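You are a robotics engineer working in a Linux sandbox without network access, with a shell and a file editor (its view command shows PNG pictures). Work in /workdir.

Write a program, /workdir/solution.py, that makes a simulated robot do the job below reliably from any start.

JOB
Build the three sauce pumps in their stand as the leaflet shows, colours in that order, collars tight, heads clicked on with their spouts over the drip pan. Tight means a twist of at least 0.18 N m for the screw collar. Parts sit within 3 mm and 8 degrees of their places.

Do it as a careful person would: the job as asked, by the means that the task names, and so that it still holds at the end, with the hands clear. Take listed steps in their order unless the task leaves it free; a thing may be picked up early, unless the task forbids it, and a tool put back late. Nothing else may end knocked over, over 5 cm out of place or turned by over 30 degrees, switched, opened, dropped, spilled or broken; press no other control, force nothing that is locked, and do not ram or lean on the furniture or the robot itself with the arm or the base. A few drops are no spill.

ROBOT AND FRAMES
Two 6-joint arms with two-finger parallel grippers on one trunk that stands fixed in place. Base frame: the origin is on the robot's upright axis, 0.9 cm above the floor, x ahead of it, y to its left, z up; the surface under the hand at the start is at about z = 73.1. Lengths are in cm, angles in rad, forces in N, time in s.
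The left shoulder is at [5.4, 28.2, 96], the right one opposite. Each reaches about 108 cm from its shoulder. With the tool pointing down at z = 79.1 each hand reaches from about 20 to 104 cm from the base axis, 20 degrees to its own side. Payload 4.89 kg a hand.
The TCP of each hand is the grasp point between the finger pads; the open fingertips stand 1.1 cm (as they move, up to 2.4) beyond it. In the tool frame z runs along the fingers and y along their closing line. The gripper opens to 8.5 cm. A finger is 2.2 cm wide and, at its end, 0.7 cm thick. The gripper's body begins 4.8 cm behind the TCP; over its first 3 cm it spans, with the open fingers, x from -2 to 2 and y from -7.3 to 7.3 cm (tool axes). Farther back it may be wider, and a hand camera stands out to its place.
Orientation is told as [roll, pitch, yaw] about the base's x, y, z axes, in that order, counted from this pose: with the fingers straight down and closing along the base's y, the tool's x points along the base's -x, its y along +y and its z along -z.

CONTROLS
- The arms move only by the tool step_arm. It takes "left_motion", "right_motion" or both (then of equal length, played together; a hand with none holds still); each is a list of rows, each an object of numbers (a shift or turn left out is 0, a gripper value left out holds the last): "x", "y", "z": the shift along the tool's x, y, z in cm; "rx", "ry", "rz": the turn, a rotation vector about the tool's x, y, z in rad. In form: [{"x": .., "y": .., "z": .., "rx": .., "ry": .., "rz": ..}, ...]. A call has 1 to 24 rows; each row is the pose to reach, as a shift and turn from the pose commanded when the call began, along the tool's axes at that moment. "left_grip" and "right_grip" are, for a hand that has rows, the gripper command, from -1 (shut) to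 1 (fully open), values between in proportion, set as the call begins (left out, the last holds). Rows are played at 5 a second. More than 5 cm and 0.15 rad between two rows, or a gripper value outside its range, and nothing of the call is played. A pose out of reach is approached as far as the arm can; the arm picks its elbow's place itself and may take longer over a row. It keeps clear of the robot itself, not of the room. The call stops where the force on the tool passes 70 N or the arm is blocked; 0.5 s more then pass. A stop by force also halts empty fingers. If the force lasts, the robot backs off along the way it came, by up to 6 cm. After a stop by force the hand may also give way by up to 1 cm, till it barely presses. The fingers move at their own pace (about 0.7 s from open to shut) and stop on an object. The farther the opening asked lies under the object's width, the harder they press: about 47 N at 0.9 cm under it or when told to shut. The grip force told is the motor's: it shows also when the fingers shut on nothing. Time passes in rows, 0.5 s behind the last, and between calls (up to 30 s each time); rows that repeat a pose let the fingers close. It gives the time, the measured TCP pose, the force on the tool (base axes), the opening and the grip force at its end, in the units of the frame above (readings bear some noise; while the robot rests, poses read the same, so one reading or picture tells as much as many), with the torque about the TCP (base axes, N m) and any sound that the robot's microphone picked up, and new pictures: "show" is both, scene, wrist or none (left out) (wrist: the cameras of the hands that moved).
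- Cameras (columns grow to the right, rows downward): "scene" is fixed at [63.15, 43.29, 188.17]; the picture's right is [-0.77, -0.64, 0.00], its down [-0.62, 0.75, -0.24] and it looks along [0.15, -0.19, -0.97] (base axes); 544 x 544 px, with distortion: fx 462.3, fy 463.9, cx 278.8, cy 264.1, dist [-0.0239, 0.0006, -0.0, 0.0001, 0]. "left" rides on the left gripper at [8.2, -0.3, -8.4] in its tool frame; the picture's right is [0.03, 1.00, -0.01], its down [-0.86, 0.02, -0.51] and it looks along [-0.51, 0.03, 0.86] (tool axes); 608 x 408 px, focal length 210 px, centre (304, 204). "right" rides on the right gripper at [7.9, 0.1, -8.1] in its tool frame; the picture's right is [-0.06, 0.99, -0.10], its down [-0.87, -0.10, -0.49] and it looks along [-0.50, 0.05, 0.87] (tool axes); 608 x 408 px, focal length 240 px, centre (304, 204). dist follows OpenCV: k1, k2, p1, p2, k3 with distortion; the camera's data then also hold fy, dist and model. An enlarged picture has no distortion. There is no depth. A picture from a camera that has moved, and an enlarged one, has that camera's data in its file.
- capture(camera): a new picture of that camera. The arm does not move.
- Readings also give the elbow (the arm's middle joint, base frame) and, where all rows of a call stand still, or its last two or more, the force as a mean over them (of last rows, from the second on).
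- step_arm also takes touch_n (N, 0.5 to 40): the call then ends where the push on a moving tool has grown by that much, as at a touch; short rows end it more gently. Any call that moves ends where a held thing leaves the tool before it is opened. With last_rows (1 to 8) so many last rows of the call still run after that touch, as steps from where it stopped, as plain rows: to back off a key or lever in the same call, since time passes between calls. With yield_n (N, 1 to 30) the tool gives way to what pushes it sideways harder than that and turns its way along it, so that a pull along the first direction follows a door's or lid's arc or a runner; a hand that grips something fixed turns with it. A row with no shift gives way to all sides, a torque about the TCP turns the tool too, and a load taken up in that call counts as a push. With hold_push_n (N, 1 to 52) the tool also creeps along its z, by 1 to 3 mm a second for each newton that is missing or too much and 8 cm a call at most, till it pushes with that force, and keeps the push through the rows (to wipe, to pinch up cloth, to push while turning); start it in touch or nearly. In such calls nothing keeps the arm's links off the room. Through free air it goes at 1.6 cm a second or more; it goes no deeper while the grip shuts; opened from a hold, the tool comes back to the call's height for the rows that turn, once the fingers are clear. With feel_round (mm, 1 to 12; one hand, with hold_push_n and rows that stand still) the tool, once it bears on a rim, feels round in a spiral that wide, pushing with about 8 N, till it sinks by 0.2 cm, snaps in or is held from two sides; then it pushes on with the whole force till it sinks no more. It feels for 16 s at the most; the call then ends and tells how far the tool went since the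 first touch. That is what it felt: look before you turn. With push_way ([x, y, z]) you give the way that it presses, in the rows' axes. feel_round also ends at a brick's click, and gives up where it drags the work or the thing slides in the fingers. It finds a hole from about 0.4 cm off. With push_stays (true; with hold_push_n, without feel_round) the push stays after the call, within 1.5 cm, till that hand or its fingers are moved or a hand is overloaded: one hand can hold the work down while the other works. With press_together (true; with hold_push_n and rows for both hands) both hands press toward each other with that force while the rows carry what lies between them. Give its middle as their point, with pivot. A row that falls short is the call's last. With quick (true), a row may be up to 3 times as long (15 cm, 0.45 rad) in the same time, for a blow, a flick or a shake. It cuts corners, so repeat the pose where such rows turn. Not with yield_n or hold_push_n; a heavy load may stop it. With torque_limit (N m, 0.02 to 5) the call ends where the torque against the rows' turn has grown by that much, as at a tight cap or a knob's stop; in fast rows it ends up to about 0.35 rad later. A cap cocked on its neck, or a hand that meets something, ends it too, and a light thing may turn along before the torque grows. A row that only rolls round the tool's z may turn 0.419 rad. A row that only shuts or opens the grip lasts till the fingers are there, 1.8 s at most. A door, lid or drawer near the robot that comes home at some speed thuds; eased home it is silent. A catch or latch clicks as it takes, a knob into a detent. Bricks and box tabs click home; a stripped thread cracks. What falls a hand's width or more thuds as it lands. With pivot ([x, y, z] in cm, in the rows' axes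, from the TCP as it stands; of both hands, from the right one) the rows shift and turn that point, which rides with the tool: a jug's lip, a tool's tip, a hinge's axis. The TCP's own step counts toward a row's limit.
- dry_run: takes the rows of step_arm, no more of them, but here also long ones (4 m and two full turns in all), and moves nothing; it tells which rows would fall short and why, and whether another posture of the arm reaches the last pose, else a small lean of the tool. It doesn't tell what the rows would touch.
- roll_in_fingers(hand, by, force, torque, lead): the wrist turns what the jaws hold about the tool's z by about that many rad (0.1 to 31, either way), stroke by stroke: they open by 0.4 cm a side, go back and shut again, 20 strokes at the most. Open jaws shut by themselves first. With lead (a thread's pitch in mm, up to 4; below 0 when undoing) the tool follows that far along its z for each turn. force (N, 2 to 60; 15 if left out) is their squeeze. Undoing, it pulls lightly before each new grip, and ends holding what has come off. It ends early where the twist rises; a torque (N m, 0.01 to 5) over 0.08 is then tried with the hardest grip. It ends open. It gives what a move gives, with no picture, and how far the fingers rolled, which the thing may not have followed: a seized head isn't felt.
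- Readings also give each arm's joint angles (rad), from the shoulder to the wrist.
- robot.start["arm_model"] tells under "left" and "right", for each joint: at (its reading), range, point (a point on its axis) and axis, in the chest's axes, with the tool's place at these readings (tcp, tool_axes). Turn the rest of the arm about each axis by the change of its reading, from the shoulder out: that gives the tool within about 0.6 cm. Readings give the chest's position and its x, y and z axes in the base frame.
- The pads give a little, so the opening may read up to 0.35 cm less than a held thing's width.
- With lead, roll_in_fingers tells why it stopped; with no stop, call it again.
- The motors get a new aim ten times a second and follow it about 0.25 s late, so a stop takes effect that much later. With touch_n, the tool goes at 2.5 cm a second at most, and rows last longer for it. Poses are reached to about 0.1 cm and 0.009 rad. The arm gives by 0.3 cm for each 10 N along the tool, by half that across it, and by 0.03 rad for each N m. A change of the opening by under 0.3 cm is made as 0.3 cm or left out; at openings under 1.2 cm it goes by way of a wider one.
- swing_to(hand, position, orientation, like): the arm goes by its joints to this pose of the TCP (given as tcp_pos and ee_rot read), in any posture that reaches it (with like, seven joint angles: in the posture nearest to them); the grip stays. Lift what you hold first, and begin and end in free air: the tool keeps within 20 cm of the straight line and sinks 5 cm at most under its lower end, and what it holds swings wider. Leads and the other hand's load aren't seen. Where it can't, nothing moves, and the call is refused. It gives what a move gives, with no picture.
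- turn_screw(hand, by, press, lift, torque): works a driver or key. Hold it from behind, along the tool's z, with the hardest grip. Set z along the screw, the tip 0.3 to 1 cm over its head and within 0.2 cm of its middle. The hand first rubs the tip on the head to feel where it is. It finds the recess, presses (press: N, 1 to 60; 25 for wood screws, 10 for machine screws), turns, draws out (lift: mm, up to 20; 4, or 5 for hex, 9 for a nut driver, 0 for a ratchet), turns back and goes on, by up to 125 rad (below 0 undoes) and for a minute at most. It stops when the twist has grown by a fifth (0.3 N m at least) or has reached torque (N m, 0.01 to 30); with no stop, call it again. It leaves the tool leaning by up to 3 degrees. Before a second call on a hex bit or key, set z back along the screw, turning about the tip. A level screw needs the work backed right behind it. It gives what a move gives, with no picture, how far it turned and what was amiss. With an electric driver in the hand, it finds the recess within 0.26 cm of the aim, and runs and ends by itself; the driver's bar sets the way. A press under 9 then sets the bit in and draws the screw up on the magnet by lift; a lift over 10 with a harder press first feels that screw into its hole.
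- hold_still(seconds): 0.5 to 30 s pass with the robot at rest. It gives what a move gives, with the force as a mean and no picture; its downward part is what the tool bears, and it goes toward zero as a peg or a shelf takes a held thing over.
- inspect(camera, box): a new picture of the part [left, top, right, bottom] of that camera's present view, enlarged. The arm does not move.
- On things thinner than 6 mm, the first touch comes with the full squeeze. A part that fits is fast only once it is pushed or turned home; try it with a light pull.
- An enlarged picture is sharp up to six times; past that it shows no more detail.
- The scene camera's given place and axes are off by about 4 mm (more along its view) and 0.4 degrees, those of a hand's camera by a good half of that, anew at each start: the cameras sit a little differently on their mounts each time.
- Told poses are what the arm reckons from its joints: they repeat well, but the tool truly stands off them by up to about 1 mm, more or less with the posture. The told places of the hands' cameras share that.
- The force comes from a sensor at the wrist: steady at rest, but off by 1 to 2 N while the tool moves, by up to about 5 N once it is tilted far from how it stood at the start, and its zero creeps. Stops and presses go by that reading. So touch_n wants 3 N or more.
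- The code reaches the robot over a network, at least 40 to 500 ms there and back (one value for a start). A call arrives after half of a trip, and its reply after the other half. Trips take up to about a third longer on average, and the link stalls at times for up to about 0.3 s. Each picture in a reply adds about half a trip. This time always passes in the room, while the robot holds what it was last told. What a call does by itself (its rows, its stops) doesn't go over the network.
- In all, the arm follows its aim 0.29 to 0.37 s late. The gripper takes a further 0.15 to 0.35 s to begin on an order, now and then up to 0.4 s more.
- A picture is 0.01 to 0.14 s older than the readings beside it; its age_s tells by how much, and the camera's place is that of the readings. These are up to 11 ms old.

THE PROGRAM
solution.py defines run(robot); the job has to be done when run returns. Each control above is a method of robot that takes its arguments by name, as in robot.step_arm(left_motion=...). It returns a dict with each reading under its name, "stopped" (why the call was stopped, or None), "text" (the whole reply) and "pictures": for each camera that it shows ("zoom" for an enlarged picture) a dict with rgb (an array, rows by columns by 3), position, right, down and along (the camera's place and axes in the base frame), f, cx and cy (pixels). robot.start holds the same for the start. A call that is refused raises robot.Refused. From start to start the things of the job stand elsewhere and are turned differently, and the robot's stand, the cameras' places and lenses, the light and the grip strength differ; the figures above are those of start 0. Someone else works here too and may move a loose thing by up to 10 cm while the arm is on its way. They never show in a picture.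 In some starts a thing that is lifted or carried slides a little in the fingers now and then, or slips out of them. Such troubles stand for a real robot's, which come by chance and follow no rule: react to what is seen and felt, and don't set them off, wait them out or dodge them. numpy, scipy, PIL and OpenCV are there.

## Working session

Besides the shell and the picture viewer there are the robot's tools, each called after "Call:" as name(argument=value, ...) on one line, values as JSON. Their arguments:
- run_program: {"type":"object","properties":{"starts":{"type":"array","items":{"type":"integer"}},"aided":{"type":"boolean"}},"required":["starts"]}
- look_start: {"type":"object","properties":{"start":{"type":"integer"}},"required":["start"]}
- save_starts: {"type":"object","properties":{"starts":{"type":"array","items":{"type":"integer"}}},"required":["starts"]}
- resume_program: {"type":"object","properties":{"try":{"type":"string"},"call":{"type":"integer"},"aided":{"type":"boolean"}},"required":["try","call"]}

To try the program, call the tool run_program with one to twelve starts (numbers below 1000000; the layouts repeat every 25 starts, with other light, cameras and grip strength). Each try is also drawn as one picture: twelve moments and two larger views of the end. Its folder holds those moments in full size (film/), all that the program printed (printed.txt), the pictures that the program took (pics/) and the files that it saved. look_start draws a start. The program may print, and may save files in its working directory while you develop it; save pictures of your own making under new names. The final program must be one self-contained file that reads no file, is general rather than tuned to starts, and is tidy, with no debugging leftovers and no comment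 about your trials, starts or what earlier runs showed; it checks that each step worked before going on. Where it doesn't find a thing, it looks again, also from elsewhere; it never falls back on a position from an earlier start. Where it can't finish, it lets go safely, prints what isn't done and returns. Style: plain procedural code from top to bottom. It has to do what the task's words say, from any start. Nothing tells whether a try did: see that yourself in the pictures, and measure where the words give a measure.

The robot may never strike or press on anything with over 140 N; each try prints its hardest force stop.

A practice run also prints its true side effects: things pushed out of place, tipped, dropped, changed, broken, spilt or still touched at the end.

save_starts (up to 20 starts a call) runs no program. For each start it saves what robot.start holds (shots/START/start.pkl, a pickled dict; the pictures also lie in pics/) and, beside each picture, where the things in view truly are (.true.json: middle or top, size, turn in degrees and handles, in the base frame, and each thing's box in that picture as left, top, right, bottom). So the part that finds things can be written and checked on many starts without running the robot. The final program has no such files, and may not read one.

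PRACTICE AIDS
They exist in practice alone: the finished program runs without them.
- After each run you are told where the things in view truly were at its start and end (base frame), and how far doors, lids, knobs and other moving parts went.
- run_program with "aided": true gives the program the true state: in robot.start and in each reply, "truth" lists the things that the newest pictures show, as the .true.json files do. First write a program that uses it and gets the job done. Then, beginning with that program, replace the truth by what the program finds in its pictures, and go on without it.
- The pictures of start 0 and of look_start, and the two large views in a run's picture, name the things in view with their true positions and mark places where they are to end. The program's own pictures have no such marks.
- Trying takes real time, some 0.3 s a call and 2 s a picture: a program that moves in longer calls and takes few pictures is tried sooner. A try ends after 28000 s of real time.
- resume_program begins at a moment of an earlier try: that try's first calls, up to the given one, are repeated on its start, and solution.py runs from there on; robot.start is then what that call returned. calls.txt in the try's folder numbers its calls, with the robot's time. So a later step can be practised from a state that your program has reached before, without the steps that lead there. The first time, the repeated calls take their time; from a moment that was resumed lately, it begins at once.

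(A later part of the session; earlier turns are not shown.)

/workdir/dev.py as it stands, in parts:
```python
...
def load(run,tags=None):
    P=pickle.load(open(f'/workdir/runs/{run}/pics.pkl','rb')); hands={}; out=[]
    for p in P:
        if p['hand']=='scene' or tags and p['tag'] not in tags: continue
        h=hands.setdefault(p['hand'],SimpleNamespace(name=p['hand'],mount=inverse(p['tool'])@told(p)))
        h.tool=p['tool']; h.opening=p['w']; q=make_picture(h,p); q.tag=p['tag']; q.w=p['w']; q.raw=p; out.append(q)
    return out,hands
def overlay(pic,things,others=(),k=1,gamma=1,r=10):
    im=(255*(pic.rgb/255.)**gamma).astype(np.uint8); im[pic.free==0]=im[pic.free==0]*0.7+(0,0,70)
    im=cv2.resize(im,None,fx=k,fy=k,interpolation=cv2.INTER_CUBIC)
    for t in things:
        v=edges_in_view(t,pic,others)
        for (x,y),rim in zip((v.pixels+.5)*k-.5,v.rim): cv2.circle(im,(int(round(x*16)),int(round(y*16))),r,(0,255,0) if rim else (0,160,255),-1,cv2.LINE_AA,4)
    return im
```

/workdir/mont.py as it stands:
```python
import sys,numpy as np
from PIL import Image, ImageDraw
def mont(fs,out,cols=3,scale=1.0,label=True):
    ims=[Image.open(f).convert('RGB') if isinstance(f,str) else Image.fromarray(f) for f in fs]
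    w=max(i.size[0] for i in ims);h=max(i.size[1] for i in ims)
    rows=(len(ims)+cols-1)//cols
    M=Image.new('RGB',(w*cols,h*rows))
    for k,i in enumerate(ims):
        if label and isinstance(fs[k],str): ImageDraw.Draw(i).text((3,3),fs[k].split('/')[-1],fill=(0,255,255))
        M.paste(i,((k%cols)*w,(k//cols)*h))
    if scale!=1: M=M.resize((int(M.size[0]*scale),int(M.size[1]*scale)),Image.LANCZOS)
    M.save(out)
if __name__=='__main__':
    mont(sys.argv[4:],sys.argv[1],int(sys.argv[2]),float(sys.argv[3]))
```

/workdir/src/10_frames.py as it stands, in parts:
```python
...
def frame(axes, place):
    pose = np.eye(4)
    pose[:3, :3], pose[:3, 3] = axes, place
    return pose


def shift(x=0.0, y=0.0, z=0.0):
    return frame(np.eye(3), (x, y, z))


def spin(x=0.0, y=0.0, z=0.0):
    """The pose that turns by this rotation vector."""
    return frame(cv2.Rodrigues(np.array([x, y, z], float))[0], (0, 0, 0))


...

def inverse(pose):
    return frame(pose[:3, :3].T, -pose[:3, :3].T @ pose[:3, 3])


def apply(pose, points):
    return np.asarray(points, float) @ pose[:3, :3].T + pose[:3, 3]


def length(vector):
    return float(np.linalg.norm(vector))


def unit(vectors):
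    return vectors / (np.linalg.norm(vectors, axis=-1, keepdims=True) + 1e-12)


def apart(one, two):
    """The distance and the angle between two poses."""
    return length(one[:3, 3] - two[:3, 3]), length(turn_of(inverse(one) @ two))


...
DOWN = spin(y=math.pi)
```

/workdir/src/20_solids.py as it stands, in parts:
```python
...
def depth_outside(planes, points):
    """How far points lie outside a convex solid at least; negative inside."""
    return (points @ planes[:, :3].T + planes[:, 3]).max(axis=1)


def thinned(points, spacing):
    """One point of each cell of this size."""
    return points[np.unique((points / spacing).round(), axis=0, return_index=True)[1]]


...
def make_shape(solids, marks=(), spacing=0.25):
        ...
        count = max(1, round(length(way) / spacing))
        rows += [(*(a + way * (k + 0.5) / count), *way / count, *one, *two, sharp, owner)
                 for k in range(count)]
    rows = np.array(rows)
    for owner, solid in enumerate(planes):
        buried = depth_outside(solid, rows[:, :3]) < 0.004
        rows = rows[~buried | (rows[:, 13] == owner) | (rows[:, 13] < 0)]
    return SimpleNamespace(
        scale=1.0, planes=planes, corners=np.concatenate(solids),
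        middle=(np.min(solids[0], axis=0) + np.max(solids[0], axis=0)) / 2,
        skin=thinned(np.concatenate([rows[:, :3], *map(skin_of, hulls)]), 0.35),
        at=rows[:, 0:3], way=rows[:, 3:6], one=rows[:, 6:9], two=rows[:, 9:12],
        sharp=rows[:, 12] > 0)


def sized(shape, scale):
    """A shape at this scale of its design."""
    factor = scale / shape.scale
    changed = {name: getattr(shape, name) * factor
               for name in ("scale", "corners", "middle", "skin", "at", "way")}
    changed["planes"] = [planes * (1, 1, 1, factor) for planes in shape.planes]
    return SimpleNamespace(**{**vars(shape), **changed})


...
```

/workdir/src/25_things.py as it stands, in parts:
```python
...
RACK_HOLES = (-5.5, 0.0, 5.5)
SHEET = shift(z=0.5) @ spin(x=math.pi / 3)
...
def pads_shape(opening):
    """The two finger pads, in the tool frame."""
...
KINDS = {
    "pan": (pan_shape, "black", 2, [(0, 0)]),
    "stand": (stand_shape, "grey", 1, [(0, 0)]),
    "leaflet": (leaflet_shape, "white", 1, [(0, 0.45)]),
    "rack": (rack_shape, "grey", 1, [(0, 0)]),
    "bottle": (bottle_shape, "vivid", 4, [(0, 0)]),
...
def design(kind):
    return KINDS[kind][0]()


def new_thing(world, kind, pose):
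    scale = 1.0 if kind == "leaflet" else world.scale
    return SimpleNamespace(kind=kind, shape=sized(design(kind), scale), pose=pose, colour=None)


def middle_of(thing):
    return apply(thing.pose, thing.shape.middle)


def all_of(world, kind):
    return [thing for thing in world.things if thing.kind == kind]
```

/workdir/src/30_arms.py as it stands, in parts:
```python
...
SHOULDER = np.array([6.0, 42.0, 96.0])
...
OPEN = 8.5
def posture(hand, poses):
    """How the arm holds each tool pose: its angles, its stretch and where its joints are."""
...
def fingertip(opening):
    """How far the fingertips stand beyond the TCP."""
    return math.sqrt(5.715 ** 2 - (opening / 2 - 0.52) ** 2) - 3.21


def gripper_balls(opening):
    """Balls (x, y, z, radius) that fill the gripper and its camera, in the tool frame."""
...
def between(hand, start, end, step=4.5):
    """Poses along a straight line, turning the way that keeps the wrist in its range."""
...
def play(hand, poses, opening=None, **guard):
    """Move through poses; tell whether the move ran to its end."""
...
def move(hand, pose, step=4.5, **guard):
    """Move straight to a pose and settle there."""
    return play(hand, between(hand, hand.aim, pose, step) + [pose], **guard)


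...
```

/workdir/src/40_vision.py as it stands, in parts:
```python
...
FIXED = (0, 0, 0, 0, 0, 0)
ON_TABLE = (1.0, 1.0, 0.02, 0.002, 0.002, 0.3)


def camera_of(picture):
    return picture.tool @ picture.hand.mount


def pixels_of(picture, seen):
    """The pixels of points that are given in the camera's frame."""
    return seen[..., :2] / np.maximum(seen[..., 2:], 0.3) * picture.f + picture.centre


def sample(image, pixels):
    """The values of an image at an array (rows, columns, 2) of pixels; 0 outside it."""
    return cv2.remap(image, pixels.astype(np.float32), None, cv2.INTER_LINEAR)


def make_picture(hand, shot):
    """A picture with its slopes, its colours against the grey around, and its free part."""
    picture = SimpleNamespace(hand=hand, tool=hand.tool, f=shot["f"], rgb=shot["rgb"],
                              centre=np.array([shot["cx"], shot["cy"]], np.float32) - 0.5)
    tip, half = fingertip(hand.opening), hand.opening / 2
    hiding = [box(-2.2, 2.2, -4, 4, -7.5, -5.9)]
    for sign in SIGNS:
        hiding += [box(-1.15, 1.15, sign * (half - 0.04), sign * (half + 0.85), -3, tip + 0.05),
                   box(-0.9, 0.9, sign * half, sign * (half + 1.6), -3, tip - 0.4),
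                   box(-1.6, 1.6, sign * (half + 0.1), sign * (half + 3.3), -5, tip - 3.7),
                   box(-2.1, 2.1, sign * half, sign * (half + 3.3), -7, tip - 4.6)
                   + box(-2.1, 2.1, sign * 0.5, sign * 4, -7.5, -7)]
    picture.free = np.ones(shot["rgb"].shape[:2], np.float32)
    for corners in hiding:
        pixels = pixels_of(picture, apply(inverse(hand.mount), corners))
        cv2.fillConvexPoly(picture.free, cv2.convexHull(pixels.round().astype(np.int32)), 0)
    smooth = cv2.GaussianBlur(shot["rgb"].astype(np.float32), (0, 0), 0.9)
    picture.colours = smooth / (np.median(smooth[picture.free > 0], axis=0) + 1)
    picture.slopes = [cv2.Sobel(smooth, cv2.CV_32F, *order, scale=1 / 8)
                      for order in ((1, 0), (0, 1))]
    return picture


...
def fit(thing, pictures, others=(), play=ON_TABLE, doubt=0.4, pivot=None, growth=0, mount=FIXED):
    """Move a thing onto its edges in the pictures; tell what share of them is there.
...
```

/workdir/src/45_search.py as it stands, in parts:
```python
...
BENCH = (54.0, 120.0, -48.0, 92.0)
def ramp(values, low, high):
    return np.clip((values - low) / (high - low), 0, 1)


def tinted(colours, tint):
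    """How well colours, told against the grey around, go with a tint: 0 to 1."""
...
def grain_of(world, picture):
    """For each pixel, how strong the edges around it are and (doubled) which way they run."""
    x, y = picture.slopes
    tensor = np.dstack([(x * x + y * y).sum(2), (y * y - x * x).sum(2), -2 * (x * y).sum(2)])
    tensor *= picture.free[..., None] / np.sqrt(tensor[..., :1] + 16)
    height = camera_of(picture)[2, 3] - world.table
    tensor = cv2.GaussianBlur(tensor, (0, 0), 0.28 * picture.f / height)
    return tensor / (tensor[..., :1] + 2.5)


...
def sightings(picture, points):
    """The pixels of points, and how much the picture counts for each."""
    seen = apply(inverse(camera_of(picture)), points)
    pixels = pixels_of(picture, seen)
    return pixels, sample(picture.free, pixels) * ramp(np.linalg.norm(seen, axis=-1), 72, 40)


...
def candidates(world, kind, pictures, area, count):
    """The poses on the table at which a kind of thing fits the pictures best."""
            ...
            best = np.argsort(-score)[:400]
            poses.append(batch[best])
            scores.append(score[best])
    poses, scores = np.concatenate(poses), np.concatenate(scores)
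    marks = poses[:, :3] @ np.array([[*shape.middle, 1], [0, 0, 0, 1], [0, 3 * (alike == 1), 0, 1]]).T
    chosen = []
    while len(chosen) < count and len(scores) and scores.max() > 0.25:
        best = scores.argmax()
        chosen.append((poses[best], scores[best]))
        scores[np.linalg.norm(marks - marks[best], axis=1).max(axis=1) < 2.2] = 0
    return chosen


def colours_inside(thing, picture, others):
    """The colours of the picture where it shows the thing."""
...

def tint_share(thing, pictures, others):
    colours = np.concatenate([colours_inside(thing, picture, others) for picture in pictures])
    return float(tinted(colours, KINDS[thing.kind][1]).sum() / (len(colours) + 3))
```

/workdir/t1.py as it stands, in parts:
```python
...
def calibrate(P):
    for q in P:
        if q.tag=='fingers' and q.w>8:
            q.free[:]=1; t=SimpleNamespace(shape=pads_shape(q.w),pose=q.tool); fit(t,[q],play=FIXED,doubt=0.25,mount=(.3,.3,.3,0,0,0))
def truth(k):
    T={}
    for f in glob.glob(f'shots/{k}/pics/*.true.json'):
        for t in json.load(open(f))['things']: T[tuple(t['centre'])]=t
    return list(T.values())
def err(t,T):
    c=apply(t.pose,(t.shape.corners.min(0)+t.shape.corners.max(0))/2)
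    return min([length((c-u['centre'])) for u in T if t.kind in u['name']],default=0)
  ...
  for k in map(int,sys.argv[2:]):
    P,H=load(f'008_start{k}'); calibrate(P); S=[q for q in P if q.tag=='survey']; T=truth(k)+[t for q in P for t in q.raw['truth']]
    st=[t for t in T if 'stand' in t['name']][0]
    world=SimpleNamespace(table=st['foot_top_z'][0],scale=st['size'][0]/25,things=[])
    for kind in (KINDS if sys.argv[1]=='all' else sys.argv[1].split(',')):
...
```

```bash
cd /workdir && python3 - <<'EOF'
s=open('src/45_search.py').read()
s=s.replace('''    tensor *= picture.free[..., None] / np.sqrt(tensor[..., :1] + 16)
''','''    unexplained = picture.free.copy()
    for thing in world.things:
        for corners in thing.shape.solids:
            seen = apply(inverse(camera_of(picture)) @ thing.pose, corners)
            if seen[:, 2].min() > 1:
                blot(unexplained, pixels_of(picture, seen))
    unexplained = cv2.erode(unexplained, np.ones((5, 5)))
    tensor *= unexplained[..., None] / np.sqrt(tensor[..., :1] + 16)
''').replace('how strong the edges around it are and (doubled) which way they run','the strength and the (doubled) way of the unexplained edges near it')
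s=s.replace("chosen.append((poses[best], scores[best]))","chosen.append(poses[best])")
s=s[:s.index("def tint_share")]+'''def colours_of(world, thing, pictures):
    return np.concatenate([colours_inside(thing, picture, world.things) for picture in pictures])


def match(world, thing, pictures, **freedom):
    """Fit a thing; tell how well its edges and its tint agree with the pictures, 0 to 1."""
    share = fit(thing, pictures, world.things, **freedom)
    tints = tinted(colours_of(world, thing, pictures), KINDS[thing.kind][1])
    return share * float(ramp(tints.sum() / (len(tints) + 3), 0.0, 0.45))


def overlaps(world, thing):
    """Whether a thing would stand where another one is."""
    points = apply(thing.pose, thing.shape.skin[::5])
    inside = np.zeros(len(points), bool)
    for other in world.things:
        if other is not thing and length(middle_of(other) - middle_of(thing)) < 30:
            local = apply(inverse(other.pose), points)
            inside |= np.min([depth_outside(p, local) for p in other.shape.planes], axis=0) < 0.15
    return inside.mean() > 0.4


def search(world, kind, pictures, count=1, area=BENCH, enough=0.42):
    """Add up to count things of a kind to the world; also give the best doubtful place."""
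    trials = [new_thing(world, kind, pose)
              for pose in candidates(world, kind, pictures, area, 5 + 3 * count)]
    rated = [(match(world, thing, pictures, play=LOOSE), thing) for thing in trials]
    found = []
    for share, thing in sorted(rated, key=lambda pair: -pair[0]):
        if len(found) < count and not overlaps(world, thing):
            if share < enough:
                return found, middle_of(thing)
            found.append(thing)
            world.things.append(thing)
    return found, None


def by_hue(samples):
    """The names of three sets of colour samples, of which one is of each sauce's colour."""
    hues = []
    for colours in samples:
        vivid = colours[tinted(colours, "vivid") > 0.5]
        if len(vivid) < 5:
            return None
        hues.append(np.median((vivid[:, 1] - vivid[:, 2]) / (vivid[:, 0] - vivid[:, 2])))
    if np.diff(np.sort(hues)).min() < 0.08:
        return None
    return [("red", "brown", "yellow")[rank] for rank in np.argsort(np.argsort(hues))]
'''
open('src/45_search.py','w').write(s)
s=open('src/40_vision.py').read()
s=s.replace('''        pixels = pixels_of(picture, apply(inverse(hand.mount), corners))
        cv2.fillConvexPoly(picture.free, cv2.convexHull(pixels.round().astype(np.int32)), 0)
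''','''        blot(picture.free, pixels_of(picture, apply(inverse(hand.mount), corners)))
''').replace('''def make_picture''','''def blot(mask, pixels):
    cv2.fillConvexPoly(mask, cv2.convexHull(pixels.round().astype(np.int32)), 0)


def make_picture''').replace('''0.002, 0.002, 0.3)
''','''0.002, 0.002, 0.3)
LOOSE = (1.0, 1.0, 0.1, 0.03, 0.03, 0.3)
IN_FINGERS = (0.15, 0.03, 0.15, 0.01, 0.04, 0.01)
''')
open('src/40_vision.py','w').write(s)
s=open('src/20_solids.py').read()
s=s.replace("scale=1.0, planes=planes, corners","scale=1.0, solids=solids, planes=planes, corners").replace('''    changed["planes"]''','''    changed["solids"] = [np.multiply(corners, factor) for corners in shape.solids]
    changed["planes"]''')
open('src/20_solids.py','w').write(s)
s=open('src/25_things.py').read()
s=s.replace('''    return SimpleNamespace(kind=kind, shape=sized(design(kind), scale), pose=pose, colour=None)''','''    return SimpleNamespace(kind=kind, shape=sized(design(kind), scale), pose=pose,
                           colour=None, pump=None, home=None)''')
s+='''

def without(things, *left_out):
    return [thing for thing in things if all(thing is not other for other in left_out)]
'''
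open('src/25_things.py','w').write(s)
EOF
cat > src/50_plan.py <<'EOF'


# ----------------------------------------------------------------------------
# Planning: grips, free spots and ways through the air
# ----------------------------------------------------------------------------

APPROACH = 6.0
TILTS = np.radians(np.arange(-135, 136, 15))

# Ways to hold each kind: the point between the pads, the width there, how far the tips reach
# past that point, the closing lines (degrees about z from y), the tilts about them, and a cost.
ALL_ROUND = range(0, 360, 30)
HOLDS = {
    "stand": [((0, 3.55, 4.0), 6.8, 1.5, (0, 180), TILTS, 0),
              ((0, 0.45, 4.0), 0.6, 0.9, (0, 180), TILTS, 1),
              ((-4, 2.9, 3.6), 2.44, 1.5, (90, 270), TILTS, 2),
              ((4, 2.9, 3.6), 2.44, 1.5, (90, 270), TILTS, 2)],
    "rack": [((0, 6, 9.9), 5.0, 1.8, (0, 180), TILTS, 0)],
    "plate": [((0, 0, 3.45), 6.0, 0.7, (90, 270), TILTS, 0)],
    "pan": [((0, 0, 1.4), 5.24, 0.8, (0, 180), TILTS, 0),
            ((0, -2.52, 1.8), 0.2, 0.4, (0, 180), [0], 1),
            ((0, 2.52, 1.8), 0.2, 0.4, (0, 180), [0], 1)],
    "bottle": [((0, 0, 8.0), 5.38, 1.1, (0, 90, 180, 270), TILTS, 0),
               ((0, 0, 10.6), 3.14, 0.7, ALL_ROUND, TILTS[6:13], 1.5)],
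    "barrel": [((0, 0, 10.75), 2.1, 0.3, range(0, 360, 15), TILTS[4:15], 0),
               ((0, 0, 8.0), 2.1, 0.6, range(0, 360, 15), TILTS[np.abs(TILTS) > 0.7], 0)],
    "plunger": [((0, 0, 6.5), 1.2, 1.0, ALL_ROUND, TILTS, 0)],
    "collar": [((0, 0, 1.1), 4.16, 0.6, ALL_ROUND, TILTS, 0)],
    "head": [((0, 0, 1.7), 3.1, 0.9, (50, 70, 90, 110, 130, 230, 250, 270, 290, 310), TILTS, 0)],
}


def grips_of(thing):
    """The ways to hold a thing, each with its tool pose in the thing's frame."""
    scale = thing.shape.scale
    return [SimpleNamespace(
        pose=shift(*np.multiply(point, scale)) @ spin(z=math.radians(line)) @ spin(y=tilt)
        @ DOWN @ shift(z=bite - fingertip(width * scale)),
        width=width * scale, opening=min(OPEN, width * scale + 1.0), cost=cost)
        for point, width, bite, lines, tilts, cost in HOLDS[thing.kind]
        for line in lines for tilt in tilts]


def obstacles(things):
    return cKDTree(np.concatenate([apply(thing.pose, thing.shape.skin) for thing in things]))


def gaps(world, tree, centres, radii, enough):
    """The room around each ball, up to enough."""
    room = np.minimum(centres[..., 2] - world.table - radii, enough)
    for radius in np.unique(radii):
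        alike = radii == radius
        nearest = tree.query(centres[:, alike], distance_upper_bound=radius + enough)[0]
        room[:, alike] = np.minimum(room[:, alike], nearest - radius)
    return room


def clearance(world, tree, hand, poses, balls, enough=2.5):
    """For each tool pose, the least room around the fingers and around the rest of the arm."""
    joints = posture(hand, poses).joints
    links = np.concatenate([np.linspace(joints[:, k], joints[:, k + 1], count, axis=1)[:, 1:]
                            for k, count in enumerate((6, 3, 3))], axis=1)
    centres = balls[:, :3] @ poses[:, :3, :3].transpose(0, 2, 1) + poses[:, None, :3, 3]
    radii = np.concatenate([balls[:, 3], np.full(links.shape[1], 6.5)])
    room = gaps(world, tree, np.concatenate([centres, links], axis=1), radii, enough)
    return room[:, radii < 1].min(axis=1), room[:, radii >= 1].min(axis=1)


def effort(hand, poses):
    """What it costs an arm to hold each tool pose; endless where it can't."""
    held = posture(hand, poses)
    tilt = np.arccos(np.clip(-poses[..., 2, 2], -1, 1))
    cost = 1.5 * tilt ** 2 + 0.05 * held.angles[..., 3] ** 2 + 0.5 * ramp(held.stretch, 77, 81)
    return np.where(held.reached & (tilt < 1.2), cost, np.inf)


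def grip_costs(world, grips, poses, tree=None):
    """The cost of each (pose of a thing, hand, grip), of taking or leaving the thing there."""
    tools = np.asarray(poses)[:, None] @ np.array([grip.pose for grip in grips])
    openings = np.array([grip.opening for grip in grips])
    costs = []
    for hand in world.hands:
        cost = effort(hand, tools) + [grip.cost for grip in grips]
        cost[~posture(hand, shift(z=APPROACH) @ tools).reached] = np.inf
        cost[~posture(hand, tools @ shift(z=-APPROACH)).reached] = np.inf
        for opening in np.unique(openings) if tree else ():
            for back in (0, 0.4 * APPROACH, APPROACH):
                tried = np.isfinite(cost) & (openings == opening)
                fingers, rest = clearance(world, tree, hand, tools[tried] @ shift(z=-back),
                                          gripper_balls(opening), 1.5)
                crowding = 0.5 * ramp(fingers, 0.8, 0) ** 2 + 0.5 * ramp(rest, 1.5, 0)
                cost[tried] += np.where((fingers > 0.06) & (rest > 0.2), crowding, np.inf)
        costs.append(cost)
    return np.stack(costs, axis=1)


def footprint(thing, pose=None):
    points = apply(thing.pose if pose is None else pose, thing.shape.skin)
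    return thinned(points[:, :2], 1.0)


def inside_table(world, points):
    """How far points (x, y) lie inside the part of the table that things were found on."""
    return -(points @ world.border[:, :2].T + world.border[:, 2]).max(axis=-1)


def free_poses(world, thing, shunned=()):
    """Roomy places all over the table to put a thing down, off the shunned footprints."""
    others = without(world.things, thing)
    taken = cKDTree(np.concatenate([*map(footprint, others), *shunned,
                                    *(footprint(other, other.home) for other in others)]))
    spots = np.mgrid[BENCH[0]:BENCH[1]:2, BENCH[2]:BENCH[3]:2].reshape(2, -1).T
    poses, costs = [], []
    for tilt, height in KINDS[thing.kind][3]:
        for yaw in turns(12) if height == 0 else ():
            rest = yaw @ spin(x=tilt) @ shift(*-thing.shape.middle)
            rest[2, 3] += world.table - apply(rest, thing.shape.corners)[:, 2].min()
            covered = spots[:, None] + footprint(thing, rest)
            room = taken.query(covered, distance_upper_bound=8)[0].min(axis=1)
            margin = inside_table(world, covered).min(axis=1)
            cost = (2 * ramp(room, 8, 0) ** 2 + ramp(margin, 6, 0)
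                    + 0.02 * np.linalg.norm(spots - middle_of(thing)[:2], axis=1))
            order = [k for k in np.argsort(cost) if room[k] > 1.5 and margin[k] > 0]
            cells = np.unique((spots[order] / 16).round(), axis=0, return_index=True)[1]
            poses += [shift(*spots[order[k]]) @ rest for k in cells]
            costs += [cost[order[k]] for k in cells]
    return np.reshape(poses, (-1, 4, 4)), np.array(costs)


def raised(hand, pose, level):
    """A pose lifted to a level, and drawn in toward the shoulder as far as that needs."""
    pose = shift(z=max(0.0, level - pose[2, 3])) @ pose
    inward = unit(SHOULDER[:2] * (1, hand.side) - pose[:2, 3])
    while posture(hand, pose).stretch > 80.8:
        pose = shift(*0.5 * inward) @ pose
    return pose


def travel(world, hand, goal, opening=None):
    """Go to a pose through the air, high enough for the arm and its load to pass everything."""
    balls = gripper_balls(max(hand.opening, opening or 0))
    if hand.load:
        points = thinned(apply(hand.hold, hand.load.shape.skin), 1.2)
        balls = np.concatenate([balls, np.column_stack([points, np.full(len(points), 0.4)])])
    tree = obstacles(without(world.things, hand.load))
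    for level in world.table + np.arange(0, 42, 2.0):
        start, end = raised(hand, hand.aim, level), raised(hand, goal, level)
        passage = np.array([start] + between(hand, start, end, 1.5))
        if np.min(clearance(world, tree, hand, passage, balls)) > 1.5:
            break
    stops = [hand.aim, start, end, goal]
    path = [pose for one, two in zip(stops, stops[1:]) if max(apart(one, two)) > 0.001
            for pose in between(hand, one, two, 3.5 if hand.load else 4.5) + [two]]
    if not play(hand, path + [goal], opening):
        raise RuntimeError(f"the {hand.name} arm was stopped: {hand.reply['stopped']}")


def rest_pose(hand):
    return shift(48, 50 * hand.side, 110) @ DOWN


def take_turn(world, hand):
    """Get the other hand out of this one's way."""
    for other in without(world.hands, hand):
        if apart(other.aim, rest_pose(other))[0] > 1:
            travel(world, other, rest_pose(other))
EOF
cat > src/60_look.py <<'EOF'


# ----------------------------------------------------------------------------
# Looking: the survey, the leaflet, and finding a thing again
# ----------------------------------------------------------------------------

COUNTS = {"leaflet": 1, "rack": 1, "bottle": 3, "head": 3, "collar": 3, "plate": 3, "barrel": 3}


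def around(point, reach):
    return point[0] - reach, point[0] + reach, point[1] - reach, point[1] + reach


def snap(hand, points=None):
    """A picture from a hand's camera: its whole view, or enlarged around these points."""
    if points is None:
        return make_picture(hand, hand.robot.capture(camera=hand.name)["pictures"][hand.name])
    size = np.array(hand.lens.rgb.shape[1::-1])
    pixels = np.clip(pixels_of(hand.lens, apply(inverse(hand.tool @ hand.mount), points)), 0, size)
    half = size / 2 * np.clip(((np.ptp(pixels, axis=0) + 24) / size).max(), 0.22, 0.9)
    middle = np.clip((pixels.min(axis=0) + pixels.max(axis=0)) / 2, half, size - half)
    part = [int(value) for value in (*(middle - half), *(middle + half))]
    return make_picture(hand, hand.robot.inspect(camera=hand.name, box=part)["pictures"]["zoom"])


def look_at(world, point, radius, distance=28.0, hands=None, earlier=()):
    """Take a picture of what lies round a point, from a clear side unlike the earlier ones."""
    views = np.array([shift(*point) @ heading @ spin(y=tilt) @ roll @ spin(y=0.3) @ DOWN
                      for heading in turns(12) for tilt in (0.15, 0.4, 0.7) for roll in turns(12)])
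    tree = obstacles(world.things)
    best = (np.inf, None, None)
    for hand in hands or world.hands:
        tools = views @ shift(*-hand.mount[:3, 3] - distance * spin(y=-0.3)[:3, 2])
        eyes = (tools @ hand.mount)[:, :3, 3]
        sights = np.linspace(point + 3 * unit(eyes - point), eyes, 20, axis=1)
        cost = (effort(hand, tools) + 0.02 * np.linalg.norm(tools[:, :3, 3] - hand.aim[:3, 3], axis=1)
                + 2 * ramp(tree.query(sights, distance_upper_bound=2)[0].min(axis=1), 2, 0))
        for picture in earlier:
            camera = camera_of(picture)
            cost += 2 * ramp(unit(eyes - point) @ unit(camera[:3, 3] - point), 0.85, 1)
            cost += 1.5 * ramp(tools[:, :3, 1] @ picture.tool[:3, 1], -0.5, 1)
        cost[np.min(clearance(world, tree, hand, tools, gripper_balls(OPEN)), axis=0) < 2] = np.inf
        if cost.min() < best[0]:
            best = (cost.min(), hand, tools[cost.argmin()])
    _, hand, tool = best
    if hand is None:
        if distance > 55:
            raise RuntimeError("no hand gets a view of the place")
        return look_at(world, point, radius, distance + 10, hands, earlier)
    take_turn(world, hand)
    travel(world, hand, tool, OPEN)
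    return snap(hand, point + radius * np.concatenate([np.eye(3), -np.eye(3)]))


def sweep(world, rows):
    """Pictures of the whole table from high above it; rows are (x, z, tilt) of the tool."""
    pictures = []
    for hand, stations in zip(world.hands, ([68, 43, 18], [-32, -6])):
        for x, z, tilt in rows:
            for y in stations:
                if not move(hand, shift(x, y, z) @ spin(y=-tilt) @ DOWN, opening=OPEN):
                    raise RuntimeError(f"the {hand.name} arm was stopped in its survey")
                pictures.append(snap(hand))
            stations.reverse()
        move(hand, rest_pose(hand))
    return pictures


def place_camera(hand):
    """Find where the camera sits on the hand, by the open fingers in its picture."""
    pads = SimpleNamespace(shape=pads_shape(hand.opening), pose=hand.tool)
    picture = snap(hand, apply(hand.tool, pads.shape.corners))
    picture.free[:] = 1
    told = hand.mount
    if fit(pads, [picture], play=FIXED, doubt=0.3, mount=(0.3, 0.3, 0.3, 0, 0, 0)) < 0.4:
        hand.mount = told


def find_table(world, pictures):
    """Find the pan and the stand, and by them the table's height and the set's scale."""
    trials = []
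    for world.table in np.arange(71.5, 77, 1.0):
        for pose in candidates(world, "pan", pictures, BENCH, 1):
            pan = new_thing(world, "pan", pose)
            share = match(world, pan, pictures, play=(1, 1, 1, 0, 0, 0.2), growth=0.04, doubt=0.6)
            trials.append((share, pan))
    share, pan = max(trials, key=lambda pair: pair[0], default=(0, None))
    if share < 0.4:
        return False
    world.things, world.table, world.scale = [pan], pan.pose[2, 3], pan.shape.scale
    for stand in search(world, "stand", pictures, enough=0.33)[0]:
        measure_stand(world, stand, pictures)
    return len(world.things) == 2


def measure_stand(world, stand, pictures, mount=FIXED):
    """Fit the stand, and with it the table's height and the scale of all the parts."""
    stand.pose = shift(*stand.pose[:3, 3]) @ spin(z=math.atan2(stand.pose[1, 0], stand.pose[0, 0]))
    share = match(world, stand, pictures, play=(1, 1, 0.5, 0, 0, 0.2), growth=0.02, mount=mount)
    rise = shift(z=stand.pose[2, 3] - world.table)
    world.table, world.scale = stand.pose[2, 3], stand.shape.scale
    for thing in without(world.things, stand):
        thing.shape, thing.pose = new_thing(world, thing.kind, None).shape, rise @ thing.pose
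    return share


def find_all(world, kind, count, pictures, area=BENCH):
    """Find so many things of a kind, with closer looks where the pictures leave doubt."""
    found, doubtful = search(world, kind, pictures, count, area)
    spots = [np.array([x, y, world.table]) for x in np.arange(area[0] + 12, area[1], 22)
             for y in np.arange(area[2] + 12, area[3], 28)]
    while len(found) < count and spots:
        point = spots.pop() if doubtful is None else doubtful
        closer = [look_at(world, point, 18 if doubtful is None else 10)]
        closer.append(look_at(world, point, 18 if doubtful is None else 10, earlier=closer))
        more, hunch = search(world, kind, closer, count - len(found), around(point, 18))
        found += more
        doubtful = hunch if doubtful is None else None
    if len(found) < count:
        raise RuntimeError(f"a {kind} was not found")
    return found


def survey(world):
    """Find everything on the table, and tell the coloured parts apart."""
    for hand in world.hands:
        move(hand, raised(hand, hand.aim, 108), opening=OPEN)
        move(hand, rest_pose(hand))
        place_camera(hand)
    pictures = sweep(world, [(68, 110, 0.0), (86, 108, 0.25)])
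    if not find_table(world, pictures):
        world.things = []
        pictures += sweep(world, [(60, 106, 0.0), (76, 106, 0.0)])
        if not find_table(world, pictures):
            raise RuntimeError("the stand and its pan were not found")
    for kind, count in COUNTS.items():
        found = find_all(world, kind, count, pictures)
        if KINDS[kind][1] == "vivid":
            names = by_hue([colours_of(world, thing, pictures) for thing in found]) or by_hue(
                [colours_of(world, thing, [look_at(world, middle_of(thing), 12)]) for thing in found])
            if not names:
                raise RuntimeError(f"the colours of the {kind}s can't be told apart")
            for thing, name in zip(found, names):
                thing.colour = name
        if kind == "plate":
            x, y, _ = np.mean([thing.pose[:3, 3] for thing in found], axis=0)
            block = new_thing(world, "block", shift(x, y, world.table) @ spin(z=yaw_of(found[0].pose)))
            match(world, block, pictures)
            world.things.append(block)
        if kind == "rack":
            for x in RACK_HOLES:
                pose = found[0].pose @ shift(x * world.scale, 0, 0.5 * world.scale)
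                world.things.append(new_thing(world, "plunger", pose))


def read_leaflet(world):
    """The colours from left to right, as the view from above and the bottles' step agree."""
    leaflet = all_of(world, "leaflet")[0]
    panels = ([(14.1, 7.5), (16.4, 7.5), (18.7, 7.5)], [(7.1, 21.2), (8.8, 20.6), (10.5, 20.0)])
    patch = np.mgrid[-0.5:0.6:0.1, -0.5:0.6:0.1, 0:1].reshape(3, -1).T
    pictures, readings = [], []
    for _ in range(4):
        point = apply(leaflet.pose @ SHEET, (12, 13, 0))
        pictures.append(look_at(world, point, 15, 38, earlier=pictures))
        match(world, leaflet, pictures[-1:])
        for panel in panels:
            pixels, weights = sightings(pictures[-1], np.array(
                [apply(leaflet.pose @ SHEET @ shift(x, y), patch) for x, y in panel]))
            order = weights.min() > 0 and by_hue(sample(pictures[-1].colours, pixels))
            if order and order in readings:
                return order
            readings.append(order)
    raise RuntimeError("the leaflet could not be read")


def find_again(world, thing, near):
    """Search for a thing that is not where it was thought, first around a point."""
    world.things = without(world.things, thing)
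    try:
        point = np.array([near[0], near[1], world.table + 2])
        pictures = [look_at(world, point, 20, 34)]
        pictures.append(look_at(world, point, 20, 34, earlier=pictures))
        found = (search(world, thing.kind, pictures, 1, around(point, 25))[0]
                 or find_all(world, thing.kind, 1, pictures))
        world.things = without(world.things, *found)
        thing.pose = found[0].pose
    finally:
        world.things.append(thing)
EOF
python3 - <<'EOF'
s=open('/workdir/src/10_frames.py').read()
s=s.replace('''def inverse''','''def yaw_of(pose):
    return math.atan2(pose[1, 0], pose[0, 0])


def inverse''',1)
open('/workdir/src/10_frames.py','w').write(s)
s=open('/workdir/src/60_look.py').read()
s=s.replace("math.atan2(stand.pose[1, 0], stand.pose[0, 0])","yaw_of(stand.pose)")
open('/workdir/src/60_look.py','w').write(s)
EOF
cat > t2.py <<'EOF'
# offline survey on the saved pictures
import dev,sys
from dev import *
from t1 import calibrate,truth,err
for k in map(int,sys.argv[1:]):
    P,H=load(f'008_start{k}'); calibrate(P); S=[q for q in P if q.tag=='survey']; T=truth(k)+[t for q in P for t in q.raw['truth']]
    st=[t for t in T if 'stand' in t['name']][0]
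    world=SimpleNamespace(table=74,scale=0.96,things=[],hands=[])
    dev.sweep=lambda *a:S
    def fa(world,kind,count,pictures,area=BENCH):
        f,d=search(world,kind,pictures,count,area)
        if len(f)<count: print('   MISSING',kind,d if d is None else d.round(1),[t['centre'] for t in truth(k) if kind in t['name']])
        return f
    dev.find_all=fa; t0=time.time()
    try: survey(world)
    except Exception as e: print('ERR',repr(e))
    print(k,'%.0fs dz %.2f ds %.3f'%(time.time()-t0,world.table-st['foot_top_z'][0],world.scale-st['size'][0]/25),*['%s%s %.0f(%.1f)'%(t.kind[:3],(t.colour or ' ')[0].upper().strip(),100*match(world,t,S,play=FIXED,doubt=.05),err(t,T)) for t in world.things],flush=True)
    pickle.dump([world.table,world.scale,[(t.kind,t.pose,t.colour) for t in world.things]],open(f'tmp/world{k}.pkl','wb'))
    cv2.imwrite(f'tmp/s{k}.png',np.vstack([overlay(S[i],world.things,world.things,r=6)[a:b] for i,a,b in((2,100,330),(4,30,290))])[...,::-1])
EOF
export OMP_NUM_THREADS=1 OPENBLAS_NUM_THREADS=1; python3 t2.py 0 1 2 3 4 5 > tmp/o1 2>&1 & python3 t2.py 6 7 8 9 10 11 > tmp/o2 2>&1; wait; cat tmp/o1 tmp/o2 | sed 's/(0\.[0-3])//g'
```

```text
   MISSING leaflet [100.7  20.   86.7] []
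0 40s dz -0.06 ds -0.006 pan 68 sta 55 rac 59 plu 46 plu 38 plu 52 botR 76 botY 67 botB 69 heaY 74(12.7) heaR 74 heaB 57(12.3) col 66(20.7) col 65 col 64(17.0) plaY 67 plaR 56 plaB 53 blo 43 bar 71 bar 61 bar 57
   MISSING barrel [60.6 31.1 74.6] [[71.5, 77.1, 74.1], [96.5, 51.1, 74.1], [66.8, 57.3, 74.1]]
1 37s dz 0.28 ds -0.009 pan 80 sta 60 lea 48 rac 71 plu 53 plu 52 plu 60 botR 80 botY 79 botB 74 heaY 77(14.9) heaR 76(0.4) heaB 73(13.2) col 80(18.0) col 78(19.6) col 77 plaY 68 plaR 67 plaB 58 blo 51 bar 66(0.4) bar 66
   MISSING leaflet [97.5 -1.5 88.7] []
2 38s dz 0.04 ds -0.004 pan 71 sta 56 rac 65 plu 56 plu 51 plu 51 botY 82 botR 81 botB 76 heaR 76 heaY 75(8.7) heaB 72(6.4) col 77(16.1) col 75(22.4) col 71 plaY 71 plaR 58 plaB 52(0.4) blo 44 bar 73 bar 67 bar 60
3 38s dz -0.07 ds -0.002 pan 81 sta 54 lea 43 rac 64 plu 52 plu 56 plu 48 botR 78 botB 77 botY 66 heaY 73(14.1) heaR 70(18.9) heaB 63 col 76(9.3) col 71 col 68(37.1) plaY 64 plaR 54 plaB 50 blo 48 bar 68 bar 68 bar 57
4 35s dz 0.19 ds -0.005 pan 73 sta 59 lea 43 rac 62 plu 51 plu 50 plu 53 botB 75 botR 75 botY 71 heaY 67(14.2) heaB 65 heaR 62(12.2) col 70 col 68 col 67(9.5) plaY 65 plaR 51 plaB 50 blo 42 bar 65 bar 64 bar 57
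   MISSING leaflet [100.6  19.8  87.8] []
5 36s dz 0.26 ds -0.007 pan 72 sta 61 rac 61 plu 43 plu 46 plu 50 botY 76 botR 69 botB 67 heaY 77(23.1) heaR 71(21.3) heaB 60 col 77 col 74(34.2) col 69(23.8) plaR 66 plaY 71 plaB 53 blo 51 bar 68 bar 68 bar 61(0.4)
   MISSING leaflet [109.8  27.8  88. ] []
6 39s dz 0.26 ds -0.008 pan 81 sta 58 rac 59 plu 40 plu 51 plu 53 botY 76 botR 72 botB 64 heaY 76(14.5) heaR 74(42.3) heaB 67 col 76 col 76(18.5) col 74(30.2) plaY 65 plaR 56 plaB 46 blo 45 bar 68 bar 64 bar 58
   MISSING barrel [60.9  5.1 76.2] [[96.8, 53.9, 76.1], [90.6, 63.7, 75.9], [106.1, 47.2, 75.9]]
7 37s dz -0.01 ds -0.009 pan 67 sta 50 lea 64 rac 58 plu 44 plu 46 plu 47 botR 68 botY 68 botB 68 heaR 68 heaY 67(11.2) heaB 54(26.7) col 70 col 67(15.2) col 58(20.6) plaR 62 plaY 62 plaB 50 blo 48 bar 63 bar 59
   MISSING leaflet [110.1   9.5  88.2] []
   MISSING barrel [103.8   6.   75.8] [[75.4, 40.1, 75.5], [84.0, 56.1, 75.5], [61.9, 49.4, 75.5]]
8 37s dz 0.03 ds -0.006 pan 70 sta 52 rac 65 plu 45 plu 46 plu 50 botB 81 botR 79 botY 78 heaY 74(19.0) heaB 73 heaR 67(33.5) col 75 col 75(8.5) col 74(24.9) plaY 65 plaR 64 plaB 56 blo 47 bar 71 bar 68
   MISSING barrel [63.9 63.2 76.1] [[107.1, 52.9, 75.8], [74.3, 68.3, 75.5], [88.1, 36.6, 75.5]]
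9 38s dz 0.25 ds -0.009 pan 73 sta 55 lea 64 rac 65 plu 52 plu 52 plu 47 botR 81 botY 80 botB 76 heaY 78(16.1) heaR 77(29.0) heaB 69 col 77(19.5) col 76(12.1) col 76 plaY 69 plaR 61 plaB 50 blo 43 bar 71 bar 67
   MISSING leaflet [100.2  19.6  87.9] []
10 34s dz 0.22 ds -0.009 pan 67 sta 56 rac 62 plu 39 plu 47 plu 52 botY 65 botR 64 botB 58 heaY 72(27.8) heaR 69(26.4) heaB 63 col 73(26.7) col 73 col 73(11.9) plaY 69 plaR 57 plaB 44 blo 41 bar 63 bar 62 bar 52(0.5)
   MISSING leaflet [96.2 16.7 87.3] []
11 39s dz -0.15 ds -0.002 pan 81 sta 59 rac 60 plu 48 plu 47 plu 55 botB 70 botY 69 botR 67 heaY 70(24.1) heaR 55(25.2) heaB 51 col 68 col 66(13.9) col 66(9.9) plaY 68 plaR 56 plaB 47 blo 41 bar 64 bar 62 bar 58
```

```bash
cd /workdir && cat > t3.py <<'EOF'
from dev import *
from t1 import calibrate
import sys
ims=[]
for k in map(int,sys.argv[2:]):
    P,H=load(f'008_start{k}'); calibrate(P); S=[q for q in P if q.tag=='survey']
    tb,sc,th=pickle.load(open(f'tmp/world{k}.pkl','rb')); world=SimpleNamespace(table=tb,scale=sc,things=[])
    world.things=[new_thing(world,a,b) for a,b,c in th if a!='leaflet']; R=[]
    for pose in candidates(world,'leaflet',S,BENCH,8):
        t=new_thing(world,'leaflet',pose); fit(t,S,world.things,play=(2,2,.2,.03,.1,.3),growth=.1,doubt=1.5); R.append((match(world,t,S,play=(2,2,.2,.03,.1,.3),growth=.1),t))
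    s,t=max(R,key=lambda p:p[0]); print(k,[round(r[0],2) for r in R],round(t.shape.scale,3),round(sc,3),(t.pose[:3,3]-[0,0,tb]).round(1),Rotation.from_matrix(t.pose[:3,:3]).as_euler('xyz',degrees=True).round(1))
    G=np.mgrid[-27:27:.12,38:-4:-.12,0:1][...,0].T*t.shape.scale; ims.append(sample(S[3].rgb,sightings(S[3],apply(t.pose@SHEET,G))[0]))
cv2.imwrite(sys.argv[1],np.hstack(ims)[...,::-1])
EOF
export OMP_NUM_THREADS=1 OPENBLAS_NUM_THREADS=1; python3 t3.py tmp/m0.png 0 1 2 4 > tmp/o1 2>&1 & python3 t3.py tmp/m1.png 6 8 10 11 > tmp/o2 2>&1; wait; cat tmp/o1 tmp/o2; python3 mont.py tmp/a.png 1 0.8 tmp/m0.png tmp/m1.png
```

```text
0 [0.34, 0.59, 0.39, 0.4, 0.59, 0.21, 0.34, 0.59] 0.931 0.962 [108.6  21.   -0.2] [  0.5  -0.1 -91.9]
1 [0.68, 0.4, 0.68, 0.38, 0.68, 0.39, 0.36, 0.34] 1.049 0.963 [105.   30.5  -0. ] [ -0.4  -0.1 -94.1]
2 [0.6, 0.38, 0.6, 0.36, 0.26, 0.6, 0.33, 0.27] 0.909 0.94 [105.3   2.3  -0. ] [ -0.3   0.1 -91. ]
4 [0.57, 0.57, 0.29, 0.27, 0.29, 0.28, 0.23, 0.33] 1.031 0.939 [100.7  32.6  -0.1] [ -0.3  -0.2 -94.3]
6 [0.61, 0.61, 0.61, 0.32, 0.61, 0.34, 0.28, 0.34] 0.926 0.94 [103.4  25.6  -0. ] [ -0.5  -0.3 -85.2]
8 [0.58, 0.58, 0.58, 0.34, 0.34, 0.2, 0.58, 0.39] 0.955 0.922 [102.7   7.9  -0. ] [ -0.1  -0.1 -77.7]
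10 [0.42, 0.67, 0.42, 0.42, 0.21, 0.38, 0.26, 0.67] 0.937 0.951 [108.2  20.1  -0.3] [ -0.5  -0.  -91.2]
11 [0.64, 0.38, 0.64, 0.64, 0.39, 0.37, 0.33, 0.35] 0.908 0.958 [103.6  12.5  -0.1] [ -0.2   0.1 -98.6]
```

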